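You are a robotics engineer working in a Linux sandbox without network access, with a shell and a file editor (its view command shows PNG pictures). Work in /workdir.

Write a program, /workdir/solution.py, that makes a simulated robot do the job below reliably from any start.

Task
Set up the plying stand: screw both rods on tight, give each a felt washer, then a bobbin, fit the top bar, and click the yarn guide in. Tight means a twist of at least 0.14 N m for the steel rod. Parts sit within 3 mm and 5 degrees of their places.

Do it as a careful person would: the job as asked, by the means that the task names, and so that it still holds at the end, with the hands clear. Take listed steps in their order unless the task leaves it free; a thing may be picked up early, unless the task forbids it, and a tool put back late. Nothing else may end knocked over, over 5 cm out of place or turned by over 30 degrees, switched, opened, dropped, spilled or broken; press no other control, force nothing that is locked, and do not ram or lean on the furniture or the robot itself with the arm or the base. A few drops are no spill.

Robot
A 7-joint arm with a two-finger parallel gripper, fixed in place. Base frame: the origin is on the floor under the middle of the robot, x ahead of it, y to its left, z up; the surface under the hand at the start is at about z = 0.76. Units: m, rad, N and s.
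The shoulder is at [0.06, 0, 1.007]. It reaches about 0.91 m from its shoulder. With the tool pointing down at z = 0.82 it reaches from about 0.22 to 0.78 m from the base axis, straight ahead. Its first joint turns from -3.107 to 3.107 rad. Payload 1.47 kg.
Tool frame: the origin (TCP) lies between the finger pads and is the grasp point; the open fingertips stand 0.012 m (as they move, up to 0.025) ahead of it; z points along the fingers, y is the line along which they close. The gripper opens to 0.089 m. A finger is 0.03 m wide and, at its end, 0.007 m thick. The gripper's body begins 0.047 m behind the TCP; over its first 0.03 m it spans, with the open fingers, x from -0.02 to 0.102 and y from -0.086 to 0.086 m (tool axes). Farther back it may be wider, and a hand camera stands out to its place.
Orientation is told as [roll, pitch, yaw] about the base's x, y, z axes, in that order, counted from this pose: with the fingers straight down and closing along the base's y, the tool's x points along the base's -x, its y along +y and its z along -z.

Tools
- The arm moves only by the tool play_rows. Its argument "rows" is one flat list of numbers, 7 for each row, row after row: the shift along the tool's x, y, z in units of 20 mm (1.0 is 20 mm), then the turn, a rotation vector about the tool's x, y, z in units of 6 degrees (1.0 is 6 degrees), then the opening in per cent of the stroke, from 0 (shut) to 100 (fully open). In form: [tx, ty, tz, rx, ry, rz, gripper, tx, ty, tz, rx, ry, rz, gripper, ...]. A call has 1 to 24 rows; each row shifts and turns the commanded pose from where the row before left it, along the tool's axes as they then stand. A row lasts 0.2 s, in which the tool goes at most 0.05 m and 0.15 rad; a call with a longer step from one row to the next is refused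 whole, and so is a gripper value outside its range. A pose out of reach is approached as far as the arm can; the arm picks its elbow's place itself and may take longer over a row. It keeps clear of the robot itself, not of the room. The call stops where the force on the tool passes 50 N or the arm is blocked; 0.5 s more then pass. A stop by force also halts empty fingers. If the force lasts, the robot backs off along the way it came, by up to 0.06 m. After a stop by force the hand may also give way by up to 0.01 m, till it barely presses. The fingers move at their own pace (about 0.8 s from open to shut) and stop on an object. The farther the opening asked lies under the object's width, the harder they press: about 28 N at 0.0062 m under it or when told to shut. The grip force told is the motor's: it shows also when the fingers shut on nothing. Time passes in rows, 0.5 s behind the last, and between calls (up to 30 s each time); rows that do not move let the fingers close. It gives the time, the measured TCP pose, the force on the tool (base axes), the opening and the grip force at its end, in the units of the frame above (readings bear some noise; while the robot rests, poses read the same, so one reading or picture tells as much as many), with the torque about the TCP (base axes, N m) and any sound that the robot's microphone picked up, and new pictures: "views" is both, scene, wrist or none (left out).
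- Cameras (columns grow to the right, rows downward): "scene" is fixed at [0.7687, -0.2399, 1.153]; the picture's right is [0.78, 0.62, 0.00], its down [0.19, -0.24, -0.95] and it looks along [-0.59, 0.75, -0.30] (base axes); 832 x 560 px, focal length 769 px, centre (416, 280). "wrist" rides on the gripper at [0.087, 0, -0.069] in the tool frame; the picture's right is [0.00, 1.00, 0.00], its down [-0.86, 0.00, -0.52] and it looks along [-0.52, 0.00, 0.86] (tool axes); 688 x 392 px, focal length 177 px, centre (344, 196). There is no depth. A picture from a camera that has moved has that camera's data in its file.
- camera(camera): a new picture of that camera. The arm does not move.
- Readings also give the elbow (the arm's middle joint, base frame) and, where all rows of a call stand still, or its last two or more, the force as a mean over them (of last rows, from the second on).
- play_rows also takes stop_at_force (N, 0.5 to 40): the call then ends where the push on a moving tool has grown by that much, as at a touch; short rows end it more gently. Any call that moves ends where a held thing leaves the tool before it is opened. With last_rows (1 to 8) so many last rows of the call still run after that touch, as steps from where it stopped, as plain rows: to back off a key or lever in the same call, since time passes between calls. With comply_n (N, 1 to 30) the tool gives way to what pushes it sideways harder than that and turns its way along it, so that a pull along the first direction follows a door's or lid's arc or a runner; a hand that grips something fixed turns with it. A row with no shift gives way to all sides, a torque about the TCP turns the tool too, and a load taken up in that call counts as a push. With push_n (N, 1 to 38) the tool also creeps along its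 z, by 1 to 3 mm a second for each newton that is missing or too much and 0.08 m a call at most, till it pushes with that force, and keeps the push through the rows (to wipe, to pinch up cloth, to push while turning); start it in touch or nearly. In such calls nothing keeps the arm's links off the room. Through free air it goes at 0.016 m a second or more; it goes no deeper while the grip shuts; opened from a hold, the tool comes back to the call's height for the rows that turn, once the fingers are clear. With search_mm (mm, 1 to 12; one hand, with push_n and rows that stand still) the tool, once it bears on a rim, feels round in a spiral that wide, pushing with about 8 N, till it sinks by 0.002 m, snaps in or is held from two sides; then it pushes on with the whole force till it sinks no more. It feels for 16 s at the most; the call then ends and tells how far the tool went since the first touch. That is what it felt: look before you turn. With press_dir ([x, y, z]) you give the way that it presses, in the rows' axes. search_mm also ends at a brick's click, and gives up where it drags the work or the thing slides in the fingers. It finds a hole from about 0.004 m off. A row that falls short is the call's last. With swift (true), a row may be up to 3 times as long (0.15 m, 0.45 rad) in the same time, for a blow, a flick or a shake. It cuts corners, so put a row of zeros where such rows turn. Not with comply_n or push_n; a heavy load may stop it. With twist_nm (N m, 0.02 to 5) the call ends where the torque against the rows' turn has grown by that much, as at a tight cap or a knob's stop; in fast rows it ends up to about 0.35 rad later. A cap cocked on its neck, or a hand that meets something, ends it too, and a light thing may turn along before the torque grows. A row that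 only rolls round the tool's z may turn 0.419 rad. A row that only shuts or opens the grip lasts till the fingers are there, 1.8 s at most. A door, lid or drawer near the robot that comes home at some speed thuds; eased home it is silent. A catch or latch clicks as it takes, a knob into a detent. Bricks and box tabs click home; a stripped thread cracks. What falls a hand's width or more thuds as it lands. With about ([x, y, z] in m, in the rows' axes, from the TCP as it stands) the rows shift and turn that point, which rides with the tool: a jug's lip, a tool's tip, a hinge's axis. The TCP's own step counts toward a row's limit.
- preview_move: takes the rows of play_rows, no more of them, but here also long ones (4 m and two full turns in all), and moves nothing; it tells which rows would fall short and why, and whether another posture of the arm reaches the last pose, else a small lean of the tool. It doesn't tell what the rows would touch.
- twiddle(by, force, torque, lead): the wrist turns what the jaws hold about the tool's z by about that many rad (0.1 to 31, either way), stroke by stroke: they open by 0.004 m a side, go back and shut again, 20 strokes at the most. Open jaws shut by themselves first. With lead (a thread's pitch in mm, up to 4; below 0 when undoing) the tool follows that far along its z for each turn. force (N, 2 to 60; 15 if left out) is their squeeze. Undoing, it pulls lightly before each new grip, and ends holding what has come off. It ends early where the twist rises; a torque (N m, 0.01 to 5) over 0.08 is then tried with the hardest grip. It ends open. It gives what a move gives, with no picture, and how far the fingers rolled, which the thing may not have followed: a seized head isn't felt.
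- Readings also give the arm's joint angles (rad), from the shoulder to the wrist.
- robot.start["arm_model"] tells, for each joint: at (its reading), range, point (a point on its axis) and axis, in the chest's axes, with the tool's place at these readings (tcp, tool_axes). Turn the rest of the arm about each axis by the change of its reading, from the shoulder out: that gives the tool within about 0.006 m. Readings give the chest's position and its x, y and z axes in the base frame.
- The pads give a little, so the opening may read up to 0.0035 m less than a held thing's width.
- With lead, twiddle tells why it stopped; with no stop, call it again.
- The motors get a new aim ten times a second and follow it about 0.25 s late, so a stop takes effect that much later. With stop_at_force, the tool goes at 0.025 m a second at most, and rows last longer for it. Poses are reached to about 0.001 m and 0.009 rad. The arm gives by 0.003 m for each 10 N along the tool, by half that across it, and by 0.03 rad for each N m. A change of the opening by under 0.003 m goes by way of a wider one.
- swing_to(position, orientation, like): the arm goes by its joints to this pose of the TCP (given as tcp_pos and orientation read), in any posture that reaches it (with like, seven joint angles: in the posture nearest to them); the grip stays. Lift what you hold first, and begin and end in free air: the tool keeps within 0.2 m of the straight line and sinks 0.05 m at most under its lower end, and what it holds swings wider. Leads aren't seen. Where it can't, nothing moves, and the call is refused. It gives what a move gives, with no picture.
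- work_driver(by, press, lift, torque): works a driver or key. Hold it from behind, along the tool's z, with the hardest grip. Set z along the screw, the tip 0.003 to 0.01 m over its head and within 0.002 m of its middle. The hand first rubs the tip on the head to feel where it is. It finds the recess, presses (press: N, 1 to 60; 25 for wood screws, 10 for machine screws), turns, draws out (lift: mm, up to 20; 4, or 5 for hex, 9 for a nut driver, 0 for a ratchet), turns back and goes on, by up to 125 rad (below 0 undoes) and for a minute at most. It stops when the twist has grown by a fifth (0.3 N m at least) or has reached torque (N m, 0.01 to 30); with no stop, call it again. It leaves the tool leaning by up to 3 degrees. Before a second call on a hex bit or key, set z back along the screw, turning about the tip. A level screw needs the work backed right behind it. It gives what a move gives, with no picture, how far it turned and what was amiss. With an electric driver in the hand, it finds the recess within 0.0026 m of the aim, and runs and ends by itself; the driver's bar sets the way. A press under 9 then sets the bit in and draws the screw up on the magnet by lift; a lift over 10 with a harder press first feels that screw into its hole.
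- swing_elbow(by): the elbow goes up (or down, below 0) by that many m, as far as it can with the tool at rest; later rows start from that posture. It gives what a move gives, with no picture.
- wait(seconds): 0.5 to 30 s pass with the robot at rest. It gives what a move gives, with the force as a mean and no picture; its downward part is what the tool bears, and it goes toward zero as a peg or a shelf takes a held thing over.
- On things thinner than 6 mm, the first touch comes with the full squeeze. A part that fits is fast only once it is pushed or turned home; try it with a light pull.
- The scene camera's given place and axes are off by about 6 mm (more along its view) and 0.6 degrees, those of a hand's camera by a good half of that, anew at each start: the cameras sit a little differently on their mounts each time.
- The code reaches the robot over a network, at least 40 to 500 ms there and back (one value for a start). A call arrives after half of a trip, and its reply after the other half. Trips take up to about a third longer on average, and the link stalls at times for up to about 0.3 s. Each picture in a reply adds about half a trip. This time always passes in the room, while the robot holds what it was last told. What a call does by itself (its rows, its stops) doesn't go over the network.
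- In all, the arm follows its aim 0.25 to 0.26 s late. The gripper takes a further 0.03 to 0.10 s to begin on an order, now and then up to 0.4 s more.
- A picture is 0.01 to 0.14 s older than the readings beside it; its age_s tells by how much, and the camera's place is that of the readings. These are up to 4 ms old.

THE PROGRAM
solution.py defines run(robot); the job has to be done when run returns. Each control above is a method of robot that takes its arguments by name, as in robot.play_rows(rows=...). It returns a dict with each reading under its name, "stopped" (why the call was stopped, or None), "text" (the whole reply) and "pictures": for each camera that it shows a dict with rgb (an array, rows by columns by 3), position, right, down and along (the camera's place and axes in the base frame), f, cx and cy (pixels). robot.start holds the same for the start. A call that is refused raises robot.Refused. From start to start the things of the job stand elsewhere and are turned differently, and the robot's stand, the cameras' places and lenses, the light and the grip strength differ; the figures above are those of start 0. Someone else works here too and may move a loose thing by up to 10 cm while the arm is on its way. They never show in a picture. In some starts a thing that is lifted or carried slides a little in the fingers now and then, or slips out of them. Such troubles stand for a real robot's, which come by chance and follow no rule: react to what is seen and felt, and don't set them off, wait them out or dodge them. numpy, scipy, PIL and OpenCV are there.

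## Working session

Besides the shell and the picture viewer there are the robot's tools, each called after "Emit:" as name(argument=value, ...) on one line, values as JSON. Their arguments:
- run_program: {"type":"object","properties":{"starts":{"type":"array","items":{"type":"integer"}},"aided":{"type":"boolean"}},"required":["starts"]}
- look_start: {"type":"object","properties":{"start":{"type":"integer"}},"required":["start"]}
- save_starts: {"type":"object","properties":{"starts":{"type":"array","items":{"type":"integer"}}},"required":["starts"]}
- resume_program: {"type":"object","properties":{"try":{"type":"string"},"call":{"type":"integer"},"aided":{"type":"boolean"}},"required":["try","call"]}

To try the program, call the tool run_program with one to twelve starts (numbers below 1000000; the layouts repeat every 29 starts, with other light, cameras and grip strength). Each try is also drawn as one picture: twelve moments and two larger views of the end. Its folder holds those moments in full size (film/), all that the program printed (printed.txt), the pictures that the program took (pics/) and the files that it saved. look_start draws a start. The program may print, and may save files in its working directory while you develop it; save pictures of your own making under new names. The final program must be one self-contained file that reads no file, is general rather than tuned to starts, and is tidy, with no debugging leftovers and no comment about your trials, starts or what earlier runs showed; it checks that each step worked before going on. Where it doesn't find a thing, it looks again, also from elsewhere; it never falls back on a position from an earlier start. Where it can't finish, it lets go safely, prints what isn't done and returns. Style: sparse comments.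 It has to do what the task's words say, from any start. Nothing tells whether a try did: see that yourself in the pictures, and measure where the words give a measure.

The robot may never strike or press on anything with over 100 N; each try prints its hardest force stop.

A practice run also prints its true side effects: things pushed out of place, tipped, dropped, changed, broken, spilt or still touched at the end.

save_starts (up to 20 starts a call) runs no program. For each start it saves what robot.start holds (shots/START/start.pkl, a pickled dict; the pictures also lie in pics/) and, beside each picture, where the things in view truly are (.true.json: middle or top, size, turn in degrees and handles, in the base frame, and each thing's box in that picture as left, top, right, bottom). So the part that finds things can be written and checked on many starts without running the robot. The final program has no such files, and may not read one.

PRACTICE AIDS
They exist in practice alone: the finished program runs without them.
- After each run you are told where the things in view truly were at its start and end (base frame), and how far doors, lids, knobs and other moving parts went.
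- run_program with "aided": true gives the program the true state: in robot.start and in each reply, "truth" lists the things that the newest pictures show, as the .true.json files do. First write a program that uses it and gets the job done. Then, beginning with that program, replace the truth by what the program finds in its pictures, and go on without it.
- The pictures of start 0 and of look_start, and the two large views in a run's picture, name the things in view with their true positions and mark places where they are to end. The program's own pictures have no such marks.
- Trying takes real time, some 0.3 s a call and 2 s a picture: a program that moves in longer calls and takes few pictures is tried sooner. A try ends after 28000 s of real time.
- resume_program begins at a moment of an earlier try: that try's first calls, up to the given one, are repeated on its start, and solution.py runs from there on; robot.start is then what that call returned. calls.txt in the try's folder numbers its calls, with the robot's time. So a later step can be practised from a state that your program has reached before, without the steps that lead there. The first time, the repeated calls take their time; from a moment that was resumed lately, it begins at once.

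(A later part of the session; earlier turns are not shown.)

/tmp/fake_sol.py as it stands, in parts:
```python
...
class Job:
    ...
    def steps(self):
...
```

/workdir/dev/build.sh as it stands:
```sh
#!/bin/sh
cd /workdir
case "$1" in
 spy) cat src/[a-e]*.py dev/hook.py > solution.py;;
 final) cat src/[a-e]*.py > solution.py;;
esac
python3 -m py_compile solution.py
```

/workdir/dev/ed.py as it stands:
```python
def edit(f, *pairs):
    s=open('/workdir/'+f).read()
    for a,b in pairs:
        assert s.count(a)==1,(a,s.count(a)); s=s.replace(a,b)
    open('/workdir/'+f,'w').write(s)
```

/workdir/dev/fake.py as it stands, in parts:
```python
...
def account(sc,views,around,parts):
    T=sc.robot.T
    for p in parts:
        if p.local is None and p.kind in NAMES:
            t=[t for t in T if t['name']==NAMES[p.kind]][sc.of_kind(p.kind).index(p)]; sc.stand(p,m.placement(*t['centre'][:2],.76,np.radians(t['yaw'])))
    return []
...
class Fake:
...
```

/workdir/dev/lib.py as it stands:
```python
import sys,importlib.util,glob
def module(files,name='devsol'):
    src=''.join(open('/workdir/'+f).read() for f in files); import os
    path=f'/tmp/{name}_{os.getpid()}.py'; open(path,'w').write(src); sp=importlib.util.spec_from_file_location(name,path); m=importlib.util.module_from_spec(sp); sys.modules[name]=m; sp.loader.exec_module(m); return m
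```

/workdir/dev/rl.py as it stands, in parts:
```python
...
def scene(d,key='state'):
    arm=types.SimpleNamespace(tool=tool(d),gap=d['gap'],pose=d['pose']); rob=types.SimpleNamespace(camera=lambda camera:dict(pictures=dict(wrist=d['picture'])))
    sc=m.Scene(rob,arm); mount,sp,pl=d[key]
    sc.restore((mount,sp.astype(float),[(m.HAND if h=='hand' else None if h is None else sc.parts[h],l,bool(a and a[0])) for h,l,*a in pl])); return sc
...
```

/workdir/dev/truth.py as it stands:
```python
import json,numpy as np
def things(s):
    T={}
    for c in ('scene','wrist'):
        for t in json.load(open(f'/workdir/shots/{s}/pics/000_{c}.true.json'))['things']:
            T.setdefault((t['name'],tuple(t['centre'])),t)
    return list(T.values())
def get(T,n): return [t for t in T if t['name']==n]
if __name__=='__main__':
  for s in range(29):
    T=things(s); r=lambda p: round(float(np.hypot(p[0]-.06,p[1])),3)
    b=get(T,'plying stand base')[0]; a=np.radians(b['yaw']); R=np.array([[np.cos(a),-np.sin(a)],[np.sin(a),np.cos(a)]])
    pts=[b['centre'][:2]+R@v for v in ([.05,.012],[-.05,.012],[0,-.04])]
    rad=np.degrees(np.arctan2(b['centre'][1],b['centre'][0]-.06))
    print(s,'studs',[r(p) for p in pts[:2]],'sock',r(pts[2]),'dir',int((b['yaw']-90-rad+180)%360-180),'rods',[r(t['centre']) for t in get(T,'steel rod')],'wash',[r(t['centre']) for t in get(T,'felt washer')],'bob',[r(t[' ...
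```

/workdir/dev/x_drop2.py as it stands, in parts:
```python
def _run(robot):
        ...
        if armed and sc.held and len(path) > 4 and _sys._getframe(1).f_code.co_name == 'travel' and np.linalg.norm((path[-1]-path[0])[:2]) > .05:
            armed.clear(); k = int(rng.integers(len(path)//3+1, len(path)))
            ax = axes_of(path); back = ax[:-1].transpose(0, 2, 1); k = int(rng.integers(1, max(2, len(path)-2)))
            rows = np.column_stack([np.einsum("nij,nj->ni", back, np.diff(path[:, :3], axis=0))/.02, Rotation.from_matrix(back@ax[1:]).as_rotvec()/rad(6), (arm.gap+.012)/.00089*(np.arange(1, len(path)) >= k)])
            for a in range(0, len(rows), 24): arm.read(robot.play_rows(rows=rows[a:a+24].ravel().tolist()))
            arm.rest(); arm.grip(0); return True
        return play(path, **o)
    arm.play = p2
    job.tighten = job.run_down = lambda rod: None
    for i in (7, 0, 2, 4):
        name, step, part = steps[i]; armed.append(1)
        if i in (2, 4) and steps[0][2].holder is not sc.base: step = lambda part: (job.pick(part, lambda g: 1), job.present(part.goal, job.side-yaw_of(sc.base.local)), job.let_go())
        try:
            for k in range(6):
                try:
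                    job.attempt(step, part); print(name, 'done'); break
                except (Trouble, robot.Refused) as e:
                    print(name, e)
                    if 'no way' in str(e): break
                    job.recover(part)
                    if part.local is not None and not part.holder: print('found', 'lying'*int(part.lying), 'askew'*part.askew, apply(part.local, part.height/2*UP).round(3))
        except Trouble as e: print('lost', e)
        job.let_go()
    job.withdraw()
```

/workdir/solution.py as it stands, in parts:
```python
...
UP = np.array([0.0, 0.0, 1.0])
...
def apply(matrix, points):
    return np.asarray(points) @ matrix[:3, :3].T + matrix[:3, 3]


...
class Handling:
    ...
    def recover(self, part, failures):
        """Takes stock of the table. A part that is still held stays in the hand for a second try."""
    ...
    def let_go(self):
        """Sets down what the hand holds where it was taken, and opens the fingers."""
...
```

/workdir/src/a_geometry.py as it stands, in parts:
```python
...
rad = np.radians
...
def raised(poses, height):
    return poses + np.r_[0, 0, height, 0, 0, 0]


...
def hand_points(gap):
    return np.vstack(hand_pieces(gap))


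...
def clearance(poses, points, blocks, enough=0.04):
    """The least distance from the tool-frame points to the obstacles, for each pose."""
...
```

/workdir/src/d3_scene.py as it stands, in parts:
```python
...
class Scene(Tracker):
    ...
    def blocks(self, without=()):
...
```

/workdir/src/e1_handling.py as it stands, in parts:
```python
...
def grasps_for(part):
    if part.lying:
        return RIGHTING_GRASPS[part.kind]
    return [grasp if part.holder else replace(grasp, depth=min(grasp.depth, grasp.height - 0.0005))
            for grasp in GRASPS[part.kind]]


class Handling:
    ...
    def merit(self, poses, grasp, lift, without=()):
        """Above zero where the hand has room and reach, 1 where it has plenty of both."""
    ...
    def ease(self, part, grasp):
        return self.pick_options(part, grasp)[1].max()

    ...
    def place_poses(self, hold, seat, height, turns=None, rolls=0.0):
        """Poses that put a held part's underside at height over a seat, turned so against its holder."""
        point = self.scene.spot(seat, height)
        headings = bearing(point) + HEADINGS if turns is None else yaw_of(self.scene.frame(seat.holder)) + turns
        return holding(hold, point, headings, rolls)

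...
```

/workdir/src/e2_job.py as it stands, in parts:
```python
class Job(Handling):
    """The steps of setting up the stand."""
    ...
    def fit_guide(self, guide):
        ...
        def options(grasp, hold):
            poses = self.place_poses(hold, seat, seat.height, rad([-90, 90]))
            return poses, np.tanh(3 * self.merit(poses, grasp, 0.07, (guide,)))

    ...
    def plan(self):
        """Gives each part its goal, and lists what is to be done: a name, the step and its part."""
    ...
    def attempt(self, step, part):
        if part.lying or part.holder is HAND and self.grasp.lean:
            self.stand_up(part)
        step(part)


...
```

```bash
cd /workdir; n=$(grep -n "taken anew" runs/024_start171/trace.txt | cut -d: -f1); sed -n "$((n-62)),$((n+3))p" runs/024_start171/trace.txt | cut -c1-200
```

```text
350 present>settle>swing t767 [0.5865, 0.4413, 1.045] [0.0, 0.218, -2.328] F [-0.3, 0.3, -0.4] -0.03 gap 0.0572 q -0.014 1.019 -0.133
351 lower>descend>shift t772 [0.5855, 0.4413, 0.9237] [0.0, 0.216, -2.328] F [0.1, 1.2, -1.2] -0.02 gap 0.0572 q -0.003 1.353 -0.138
352 lower>descend>shift t774 [0.5861, 0.4416, 0.9076] [-0.002, 0.218, -2.33] F [0.3, -0.7, -0.2] 0.0 gap 0.0572 q 0.0 1.375 -0.14 stopped in row 4: the force on the tool changed by as much as was aske
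353 lower>descend>shift t775 [0.5868, 0.4422, 0.9077] [-0.004, 0.222, -2.33] F [-0.1, 0.3, 3.0] 0.0 gap 0.0572 q 0.002 1.374 -0.143
354 fit_round>release>grip t776 [0.5868, 0.4413, 0.9055] [-0.004, 0.222, -2.33] F [0.1, 0.7, 0.2] -0.02 gap 0.0764 q 0.003 1.384 -0.145
355 fit_round>check_seat>look camera
   ##    base 0.80 [0.6 0.  0. ] bobbin 0.81 [ 0.3  0.  -0.1] rod 0.00 [-0.   0.2  0.1] washer 0.00 [ 0.4  0.7 -0.1]
356 pick>reach_round>travel t780 [0.5864, 0.4415, 1.0008] [-0.004, 0.223, -2.33] F [0.2, -1.0, 0.1] -0.01 gap 0.0764 q 0.009 1.187 -0.133
357 pick>reach_round>travel t784 [0.2211, 0.6128, 0.821] [0.001, 0.0, -2.326] F [0.0, 0.0, 0.3] 0.03 gap 0.0365 q 0.096 1.454 0.545
358 travel>settle>swing t784 [0.2218, 0.6154, 0.8232] [0.003, -0.002, -2.326] F [-0.1, 0.5, -0.4] -0.01 gap 0.0365 q 0.096 1.433 0.543
359 pick>reach_round>look camera
   ##    bar 0.97 [-0.1  0.1  0. ]
360 reach_round>settle>swing t786 [0.2219, 0.6155, 0.8236] [0.001, -0.002, -2.326] F [-0.5, -0.4, -0.4] 0.01 gap 0.0365 q 0.096 1.433 0.543
361 reach_round>descend>shift t788 [0.22, 0.6169, 0.787] [0.003, -0.002, -2.326] F [-1.5, 0.8, -0.3] -0.01 gap 0.0365 q 0.094 1.445 0.55
362 pick>reach_round>look camera
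   ##    bar 0.96 [0.1 0.4 0. ]
363 pick>reach_round>shift t790 [0.223, 0.6172, 0.7875] [0.001, -0.002, -2.326] F [0.7, -0.3, -0.3] 0.01 gap 0.0365 q 0.094 1.442 0.546
364 pick>shut>grip t791 [0.223, 0.6172, 0.7874] [0.001, -0.002, -2.326] F [0.1, 0.2, -0.7] 0.02 gap 0.0222 q 0.094 1.442 0.546
365 fit>pick>shift t793 [0.2235, 0.6172, 0.8178] [0.001, -0.002, -2.326] F [0.0, 1.0, -0.6] 0.03 gap 0.0222 q 0.099 1.426 0.543
366 fit>pick>look camera
   ##    barH 0.97 [-0.5  0.5  0.3] moved [-0.  -0.2  0.1]
367 insert>present>travel t795 [0.221, 0.6153, 1.0097] [0.001, -0.002, -2.326] F [0.7, 0.4, -0.2] 0.01 gap 0.0222 q 0.124 1.065 0.536
368 insert>present>travel t799 [0.5536, 0.4734, 1.0051] [-0.052, 0.0, 2.304] F [-0.7, 0.1, -0.3] -0.03 gap 0.0222 q -0.182 0.695 1.559
369 travel>settle>swing t800 [0.5498, 0.4743, 1.0068] [-0.052, 0.0, 2.306] F [0.1, -0.9, 1.0] 0.0 gap 0.0222 q -0.182 0.716 1.56
370 insert>present>look camera
   ##    base 0.74 [ 0.2 -0.1  0. ] barH 0.83 [-0.3  0.3 -0.1] moved [-0.3 -0.  -0.5]
371 present>settle>swing t802 [0.5499, 0.4742, 1.0068] [-0.052, 0.0, 2.304] F [-0.2, 0.4, -0.2] 0.01 gap 0.0222 q -0.182 0.716 1.56
372 present>descend>shift t804 [0.5512, 0.4732, 0.9801] [-0.052, 0.0, 2.306] F [0.9, 0.4, -0.1] 0.0 gap 0.0222 q -0.183 0.871 1.552
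373 insert>present>shift t804 [0.5512, 0.4731, 0.9796] [-0.052, 0.0, 2.304] F [-0.3, 0.6, -0.2] -0.02 gap 0.0222 q -0.183 0.873 1.552
374 insert>present>look camera
   ##    base 0.72 [0.4 0.  0. ] barH 0.78 [-0.   0.2  0.4] moved [-0.3  0.   0.3]
375 present>settle>swing t806 [0.55, 0.474, 0.9749] [-0.052, 0.0, 2.306] F [0.5, -0.3, -1.1] 0.02 gap 0.0222 q -0.183 0.892 1.553
376 lower>descend>shift t808 [0.5509, 0.4734, 0.9517] [-0.052, 0.0, 2.304] F [-0.1, 0.4, 0.7] -0.02 gap 0.0222 q -0.183 0.977 1.548 stopped in row 6: the force on the tool changed by as much as was as
377 lower>descend>shift t809 [0.5509, 0.4734, 0.9517] [-0.052, 0.0, 2.304] F [0.4, 0.2, 2.4] 0.01 gap 0.0222 q -0.183 0.979 1.548
378 fit_bar>release>grip t810 [0.5506, 0.4739, 0.9501] [-0.052, 0.0, 2.304] F [0.7, 0.9, -0.1] 0.02 gap 0.0359 q -0.183 0.983 1.548
379 fit_bar>check_seat>look camera
   ##    base 0.70 [ 0.3 -0.3  0. ] bar 0.67 [-0.5  1.  -0.7]
380 pick>reach_round>travel t814 [0.5499, 0.4727, 1.0061] [-0.054, 0.0, 2.304] F [-0.1, -0.2, 0.0] -0.01 gap 0.0359 q -0.176 0.747 1.559
381 pick>reach_round>travel t818 [0.5004, 0.2223, 0.9089] [0.0, 0.136, -2.252] F [0.3, -0.3, -0.1] -0.01 gap 0.0305 q -0.093 2.176 -0.504
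382 travel>settle>swing t819 [0.4996, 0.2208, 0.9072] [0.0, 0.136, -2.252] F [-0.4, -0.2, -0.7] -0.01 gap 0.0305 q -0.094 2.185 -0.506
383 pick>reach_round>look camera
   ##    guide 0.85 [-0.2  0.7 -0. ]
384 reach_round>settle>swing t821 [0.4997, 0.221, 0.9073] [0.0, 0.136, -2.252] F [0.0, 0.0, 0.1] 0.01 gap 0.0305 q -0.093 2.183 -0.506
385 reach_round>descend>shift t824 [0.4983, 0.2216, 0.8604] [0.0, 0.136, -2.252] F [-0.2, -0.6, 1.2] 0.01 gap 0.0305 q -0.084 2.239 -0.527
386 pick>reach_round>look camera
   ##    guide 0.82 [-0.3  0.7 -0.1]
387 pick>reach_round>shift t825 [0.4994, 0.2214, 0.8616] [0.002, 0.136, -2.252] F [0.6, -0.1, -0.5] -0.03 gap 0.0305 q -0.084 2.234 -0.527
388 pick>shut>grip t826 [0.4993, 0.2214, 0.8613] [0.0, 0.136, -2.252] F [0.6, 0.3, -0.1] 0.02 gap 0.0197 q -0.084 2.234 -0.527
389 fit>pick>shift t828 [0.5, 0.2216, 0.8919] [0.0, 0.136, -2.252] F [0.2, -0.1, -0.7] -0.01 gap 0.0197 q -0.084 2.201 -0.511
390 fit>pick>look camera
   ##    guideH 0.87 [ 0.5 -0.   0.5] moved [0.1 0.  0.1]
391 insert>present>look camera
   ##    guideH 0.88 [0.5 0.1 0.4] moved [-0.  -0.1  0.1]
392 present>settle>swing t830 [0.4995, 0.2213, 0.8914] [0.0, 0.136, -2.252] F [-1.1, -0.4, -0.6] -0.03 gap 0.0197 q -0.084 2.204 -0.511
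393 present>descend>shift t831 [0.4987, 0.2212, 0.8837] [0.0, 0.136, -2.252] F [0.2, -0.2, -0.2] -0.01 gap 0.0197 q -0.082 2.215 -0.515
394 insert>present>shift t832 [0.4989, 0.2213, 0.8841] [0.0, 0.136, -2.252] F [0.7, 0.2, -0.3] 0.0 gap 0.0197 q -0.082 2.215 -0.515
395 insert>present>look camera
   ##    guideH 0.86 [ 0.4  0.8 -0.5] moved [-0.   0.1  0.1]
396 present>settle>swing t833 [0.4987, 0.2213, 0.8786] [0.0, 0.136, -2.252] F [0.3, -0.6, -1.0] -0.02 gap 0.0197 q -0.082 2.22 -0.517
397 lower>descend>shift t835 [0.4997, 0.2215, 0.8613] [0.0, 0.136, -2.252] F [-0.6, 0.1, 0.4] 0.0 gap 0.0197 q -0.077 2.234 -0.527 stopped in row 4: the force on the tool changed by as much as was ask
398 lower>descend>shift t836 [0.4994, 0.2215, 0.8613] [0.003, 0.138, -2.252] F [1.1, 0.3, 3.5] -0.03 gap 0.0197 q -0.077 2.236 -0.525
399 put_back>release>grip t837 [0.499, 0.221, 0.8596] [0.002, 0.138, -2.252] F [-1.6, -0.2, -0.7] -0.01 gap 0.031 q -0.077 2.241 -0.525
   ## Trouble with the yarn guide: the guide has to be taken anew.
400 recover>survey>travel t839 [0.499, 0.22, 1.0073] [-0.002, 0.136, -2.251] F [0.0, 0.7, -0.5] -0.01 gap 0.031 q -0.072 2.009 -0.478
401 recover>survey>travel t841 [0.4906, 0.2548, 1.1003] [0.002, 0.351, -1.388] F [-0.6, -0.8, -0.1] 0.0 gap 0.031 q -0.127 1.716 -1.436
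402 travel>settle>swing t842 [0.4908, 0.2537, 1.0992] [0.002, 0.351, -1.389] F [-0.1, 0.2, -0.3] 0.02 gap 0.031 q -0.127 1.719 -1.438
```

```bash
cd /workdir; export OMP_NUM_THREADS=1; n=$(grep -n "taken anew" runs/024_start171/trace.txt | cut -d: -f1); sed -n "$((n+10)),$((n+50))p" runs/024_start171/trace.txt | cut -c1-200; cat > dev/gmerit.py <<'E'
import sys; sys.path[:0]=['/workdir/dev']
import fake, numpy as np
m=fake.m
for n in map(int,sys.argv[1:]):
    f=fake.Fake(n); job=m.Job(f); sc=job.scene; sc.account([],0,sc.parts[:5]); steps=job.plan()
    for name,step,p in steps[:-1]:
        seat=m.replace(p.goal,height=m.BASE_TOP) if p.kind=='rod' else p.goal
        sc.seat(p,seat)
    g=steps[-1][2]; out=[]
    for gr in m.grasps_for(g):
        poses=job.place_poses(gr.hold,g.goal,g.goal.height,m.rad([-90,90]))
        room=job.arm.kinematics.room; reach=np.minimum(room(poses)-.05,room(m.raised(poses,.07)))
        space=m.clearance(poses,m.hand_points(gr.opening),sc.blocks((g,)))
        k=job.merit(poses,gr,.07,(g,)).argmax()
        out.append('%d%s[%d r%.2f s%.1f p%.2f]'%(round(np.degrees(gr.tilt)),'m' if gr.depth>.02 else 's',k,reach[k],1000*space[k],job.ease(g,gr)))
    print(n,' '.join(out))
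E
python3 dev/gmerit.py 26 6 2 8 11 15 21
```

```text
409 pick>reach_round>travel t855 [0.4972, 0.2238, 0.9091] [0.004, 0.143, -2.25] F [0.9, -0.4, 0.1] -0.01 gap 0.031 q -0.265 2.192 -0.508
410 travel>settle>swing t856 [0.4996, 0.2213, 0.9077] [0.004, 0.142, -2.25] F [0.0, 0.0, -0.3] -0.02 gap 0.031 q -0.267 2.19 -0.517
411 pick>reach_round>look camera
   ##    guide 0.83 [ 0.1  0.8 -0. ]
412 reach_round>settle>swing t858 [0.4994, 0.2215, 0.908] [0.004, 0.143, -2.25] F [0.4, 0.8, 0.6] -0.03 gap 0.031 q -0.267 2.19 -0.517
413 reach_round>descend>shift t860 [0.4997, 0.2221, 0.8621] [0.004, 0.142, -2.25] F [0.2, 0.1, 0.1] 0.02 gap 0.031 q -0.251 2.238 -0.557
414 pick>reach_round>look camera
   ##    guide 0.83 [ 0.2  0.7 -0. ]
415 pick>reach_round>shift t862 [0.4986, 0.2209, 0.8611] [0.004, 0.143, -2.25] F [0.2, 0.2, 0.6] -0.02 gap 0.031 q -0.251 2.244 -0.559
416 pick>shut>grip t864 [0.4984, 0.2205, 0.8614] [-0.002, 0.141, -2.25] F [-0.5, 0.4, 2.3] 0.01 gap 0.0194 q -0.251 2.241 -0.567
417 fit>pick>shift t865 [0.499, 0.2201, 0.8901] [0.0, 0.139, -2.25] F [1.2, -0.4, 0.8] 0.0 gap 0.0194 q -0.255 2.21 -0.536
418 fit>pick>look camera
   ##    guideH 0.87 [0.6 0.2 0.7] moved [-0.   0.8 -0. ]
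419 insert>present>travel t868 [0.4977, 0.2182, 1.0763] [0.0, 0.139, -2.25] F [-0.6, -0.2, -0.1] -0.01 gap 0.0194 q -0.229 1.84 -0.461
420 insert>present>travel t873 [0.5908, 0.5118, 0.925] [-0.01, 0.14, -2.412] F [0.5, 0.0, -0.8] 0.0 gap 0.0194 q -0.094 0.592 0.01
421 travel>settle>swing t875 [0.589, 0.5099, 0.9215] [-0.01, 0.138, -2.412] F [0.1, 0.4, -0.4] 0.0 gap 0.0194 q -0.096 0.675 0.009
422 insert>present>look camera
   ##    base 0.68 [ 0.7 -0.1  0. ] guideH 0.85 [0.2 0.3 0.2] moved [-0.1 -0.1 -0.1]
423 present>settle>swing t877 [0.5889, 0.5109, 0.9214] [-0.004, 0.145, -2.403] F [0.4, 0.6, -0.4] 0.0 gap 0.0194 q -0.096 0.696 0.002
424 present>descend>shift t878 [0.5882, 0.5102, 0.8939] [-0.004, 0.145, -2.403] F [-0.6, 0.1, 0.1] -0.02 gap 0.0194 q -0.094 0.817 -0.002
425 insert>present>shift t880 [0.5882, 0.5109, 0.8952] [-0.004, 0.145, -2.403] F [-0.2, -0.4, 0.2] -0.01 gap 0.0194 q -0.094 0.805 0.0
426 insert>present>look camera
   ##    base 0.68 [0.6 0.  0. ] guideH 0.87 [0.9 0.4 0.7] moved [ 0.1 -0.   0.1]
427 present>settle>swing t881 [0.5883, 0.5108, 0.8895] [-0.004, 0.145, -2.403] F [0.1, 0.2, -0.3] -0.01 gap 0.0194 q -0.094 0.819 -0.002
428 lower>descend>shift t883 [0.5891, 0.511, 0.8727] [-0.005, 0.147, -2.403] F [0.7, 0.1, -0.1] -0.04 gap 0.0194 q -0.093 0.853 -0.003 heard: snap stopped in row 4: the force on the tool changed by as
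429 fit_guide>release>grip t884 [0.5889, 0.5107, 0.8731] [-0.009, 0.143, -2.403] F [0.5, 0.3, -0.5] 0.0 gap 0.0313 q -0.089 0.845 -0.003
430 withdraw>travel t888 [0.5571, 0.3008, 1.0078] [0.006, 0.002, -2.625] F [0.1, -0.2, -0.6] -0.01 gap 0.0313 q -0.131 1.45 0.0
431 withdraw>travel t891 [0.4041, 0.3188, 1.1006] [-0.004, 0.346, -2.398] F [-0.1, 0.2, 1.2] 0.0 gap 0.0313 q -0.051 2.082 0.014
432 travel>settle>swing t892 [0.4073, 0.3177, 1.0998] [0.0, 0.351, -2.396] F [0.2, 0.3, -0.1] 0.02 gap 0.0313 q -0.052 2.086 0.01
   ## The plying stand is set up.
   ##   wall 1141 cpu 73
26 10m[1 r-0.20 s-4.0 p0.99] -10m[0 r0.32 s-4.8 p0.84] 20m[1 r-0.19 s-9.6 p1.00] -20m[0 r0.50 s-9.6 p0.48] 10s[1 r-0.20 s2.9 p0.99] -10s[0 r0.31 s2.9 p0.87] 0s[0 r-1.05 s7.1 p0.97] -5s[0 r-1.00 s5.6 p0.94] 5s[1 r-1.00 s5.6 p0.99] -8s[0 r0.00 s4.0 p0.90]
6 10m[1 r-0.08 s-4.0 p0.99] -10m[0 r0.65 s-4.8 p0.96] 20m[1 r-0.03 s-9.6 p0.85] -20m[0 r0.43 s-9.6 p0.85] 10s[1 r-0.08 s2.9 p0.98] -10s[0 r0.65 s2.9 p0.96] 0s[0 r-1.00 s7.1 p0.99] -5s[0 r0.39 s5.6 p0.98] 5s[1 r-0.09 s5.6 p0.99] -8s[0 r0.56 s4.0 p0.97]
2 10m[1 r0.86 s-4.0 p0.99] -10m[1 r0.35 s7.2 p0.77] 20m[0 r-0.22 s8.8 p1.00] -20m[1 r0.09 s8.8 p0.13] 10s[1 r0.89 s2.9 p0.99] -10s[1 r0.39 s12.9 p0.81] 0s[1 r0.64 s7.1 p0.96] -5s[1 r0.51 s10.6 p0.91] 5s[1 r0.76 s5.6 p0.98] -8s[1 r0.44 s12.0 p0.86]
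8 10m[0 r-0.13 s7.2 p0.98] -10m[1 r0.33 s7.2 p0.75] 20m[0 r-0.06 s8.8 p0.99] -20m[1 r0.07 s8.8 p0.09] 10s[1 r0.78 s2.9 p0.99] -10s[1 r0.37 s12.9 p0.80] 0s[1 r0.60 s7.1 p0.95] -5s[1 r0.49 s10.6 p0.91] 5s[1 r0.69 s5.6 p0.97] -8s[1 r0.42 s12.0 p0.85]
11 10m[1 r0.38 s-4.0 p0.91] -10m[1 r0.59 s7.2 p0.96] 20m[0 r-0.18 s8.8 p0.83] -20m[1 r0.29 s8.8 p0.83] 10s[1 r0.29 s2.9 p0.86] -10s[1 r0.61 s12.9 p0.97] 0s[1 r0.79 s7.1 p0.99] -5s[1 r0.76 s10.6 p0.99] 5s[1 r0.59 s5.6 p0.97] -8s[1 r0.67 s12.0 p0.98]
15 10m[0 r-0.14 s7.2 p0.99] -10m[1 r0.52 s7.2 p0.84] 20m[0 r-0.09 s8.8 p1.00] -20m[1 r0.23 s8.8 p0.30] 10s[1 r0.73 s2.9 p1.00] -10s[1 r0.54 s12.9 p0.87] 0s[1 r0.82 s7.1 p0.98] -5s[1 r0.68 s10.6 p0.94] 5s[1 r0.90 s5.6 p0.99] -8s[1 r0.59 s12.0 p0.90]
21 10m[0 r0.80 s7.2 p0.93] -10m[1 r0.80 s7.2 p0.96] 20m[0 r0.80 s8.8 p0.83] -20m[1 r0.80 s8.8 p0.83] 10s[0 r0.78 s12.9 p0.89] -10s[1 r0.78 s12.9 p0.97] 0s[0 r0.66 s7.1 p0.99] -5s[1 r0.72 s10.6 p0.99] 5s[0 r0.72 s10.6 p0.97] -8s[1 r0.76 s12.0 p0.98]
```

```bash
cd /workdir; cp -r src old/src_024; python3 - <<'E'
import sys; sys.path[:0]=['dev']
from ed import edit
edit('src/e2_job.py',("            return poses, np.tanh(3 * self.merit(poses, grasp, 0.07, (guide,)))","            return poses, np.tanh(3 * self.merit(poses, grasp, 0.055 if self.scene.held else 0.07, (guide,)))"))
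edit('dev/x_drop2.py',("""            for k in range(6):
                try:
                    job.attempt(step, part); print(name, 'done'); break
                except (Trouble, robot.Refused) as e:
                    print(name, e)
                    if 'no way' in str(e): break
                    job.recover(part)
                    if part.local is not None and not part.holder: print('found', 'lying'*int(part.lying), 'askew'*part.askew, apply(part.local, part.height/2*UP).round(3))
        except Trouble as e: print('lost', e)
        job.let_go()""","""            for k in range(7):
                try:
                    if k:
                        job.recover(part, k)
                        if part.local is not None and not part.holder: print('found', 'lying'*int(part.lying), 'askew'*part.askew, apply(part.local, part.height/2*UP).round(3))
                    job.attempt(step, part); print(name, 'done'); break
                except (Trouble, robot.Refused) as e:
                    print(name, e)
                    if 'no way' in str(e) and k > 1: break
        except Lost as e: print('lost', e)
        job.let_go()"""),
("    job.tighten = job.run_down","    lay = job.lay_out; job.lay_out = lambda *a: (print('LAY OUT'), lay(*a))\n    job.tighten = job.run_down"))
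E
dev/build.sh spy; cat dev/x_drop2.py >> solution.py; python3 -m py_compile solution.py; tail -32 solution.py | cut -c1-200
```

```text
def _run(robot):
    job = Job(robot); sc, arm = job.scene, job.arm
    job.survey(sc.parts[:5]); steps = job.plan()
    rng = np.random.default_rng(int(abs(job.side)*1e6)); armed = []
    play = arm.play
    def p2(path, **o):
        if armed and sc.held and len(path) > 4 and _sys._getframe(1).f_code.co_name == 'travel' and np.linalg.norm((path[-1]-path[0])[:2]) > .05:
            armed.clear(); k = int(rng.integers(len(path)//3+1, len(path)))
            ax = axes_of(path); back = ax[:-1].transpose(0, 2, 1); k = int(rng.integers(1, max(2, len(path)-2)))
            rows = np.column_stack([np.einsum("nij,nj->ni", back, np.diff(path[:, :3], axis=0))/.02, Rotation.from_matrix(back@ax[1:]).as_rotvec()/rad(6), (arm.gap+.012)/.00089*(np.arange(1, len(path)
            for a in range(0, len(rows), 24): arm.read(robot.play_rows(rows=rows[a:a+24].ravel().tolist()))
            arm.rest(); arm.grip(0); return True
        return play(path, **o)
    arm.play = p2
    lay = job.lay_out; job.lay_out = lambda *a: (print('LAY OUT'), lay(*a))
    job.tighten = job.run_down = lambda rod: None
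    for i in (7, 0, 2, 4):
        name, step, part = steps[i]; armed.append(1)
        if i in (2, 4) and steps[0][2].holder is not sc.base: step = lambda part: (job.pick(part, lambda g: 1), job.present(part.goal, job.side-yaw_of(sc.base.local)), job.let_go())
        try:
            for k in range(7):
                try:
                    if k:
                        job.recover(part, k)
                        if part.local is not None and not part.holder: print('found', 'lying'*int(part.lying), 'askew'*part.askew, apply(part.local, part.height/2*UP).round(3))
                    job.attempt(step, part); print(name, 'done'); break
                except (Trouble, robot.Refused) as e:
                    print(name, e)
                    if 'no way' in str(e) and k > 1: break
        except Lost as e: print('lost', e)
        job.let_go()
    job.withdraw()
```

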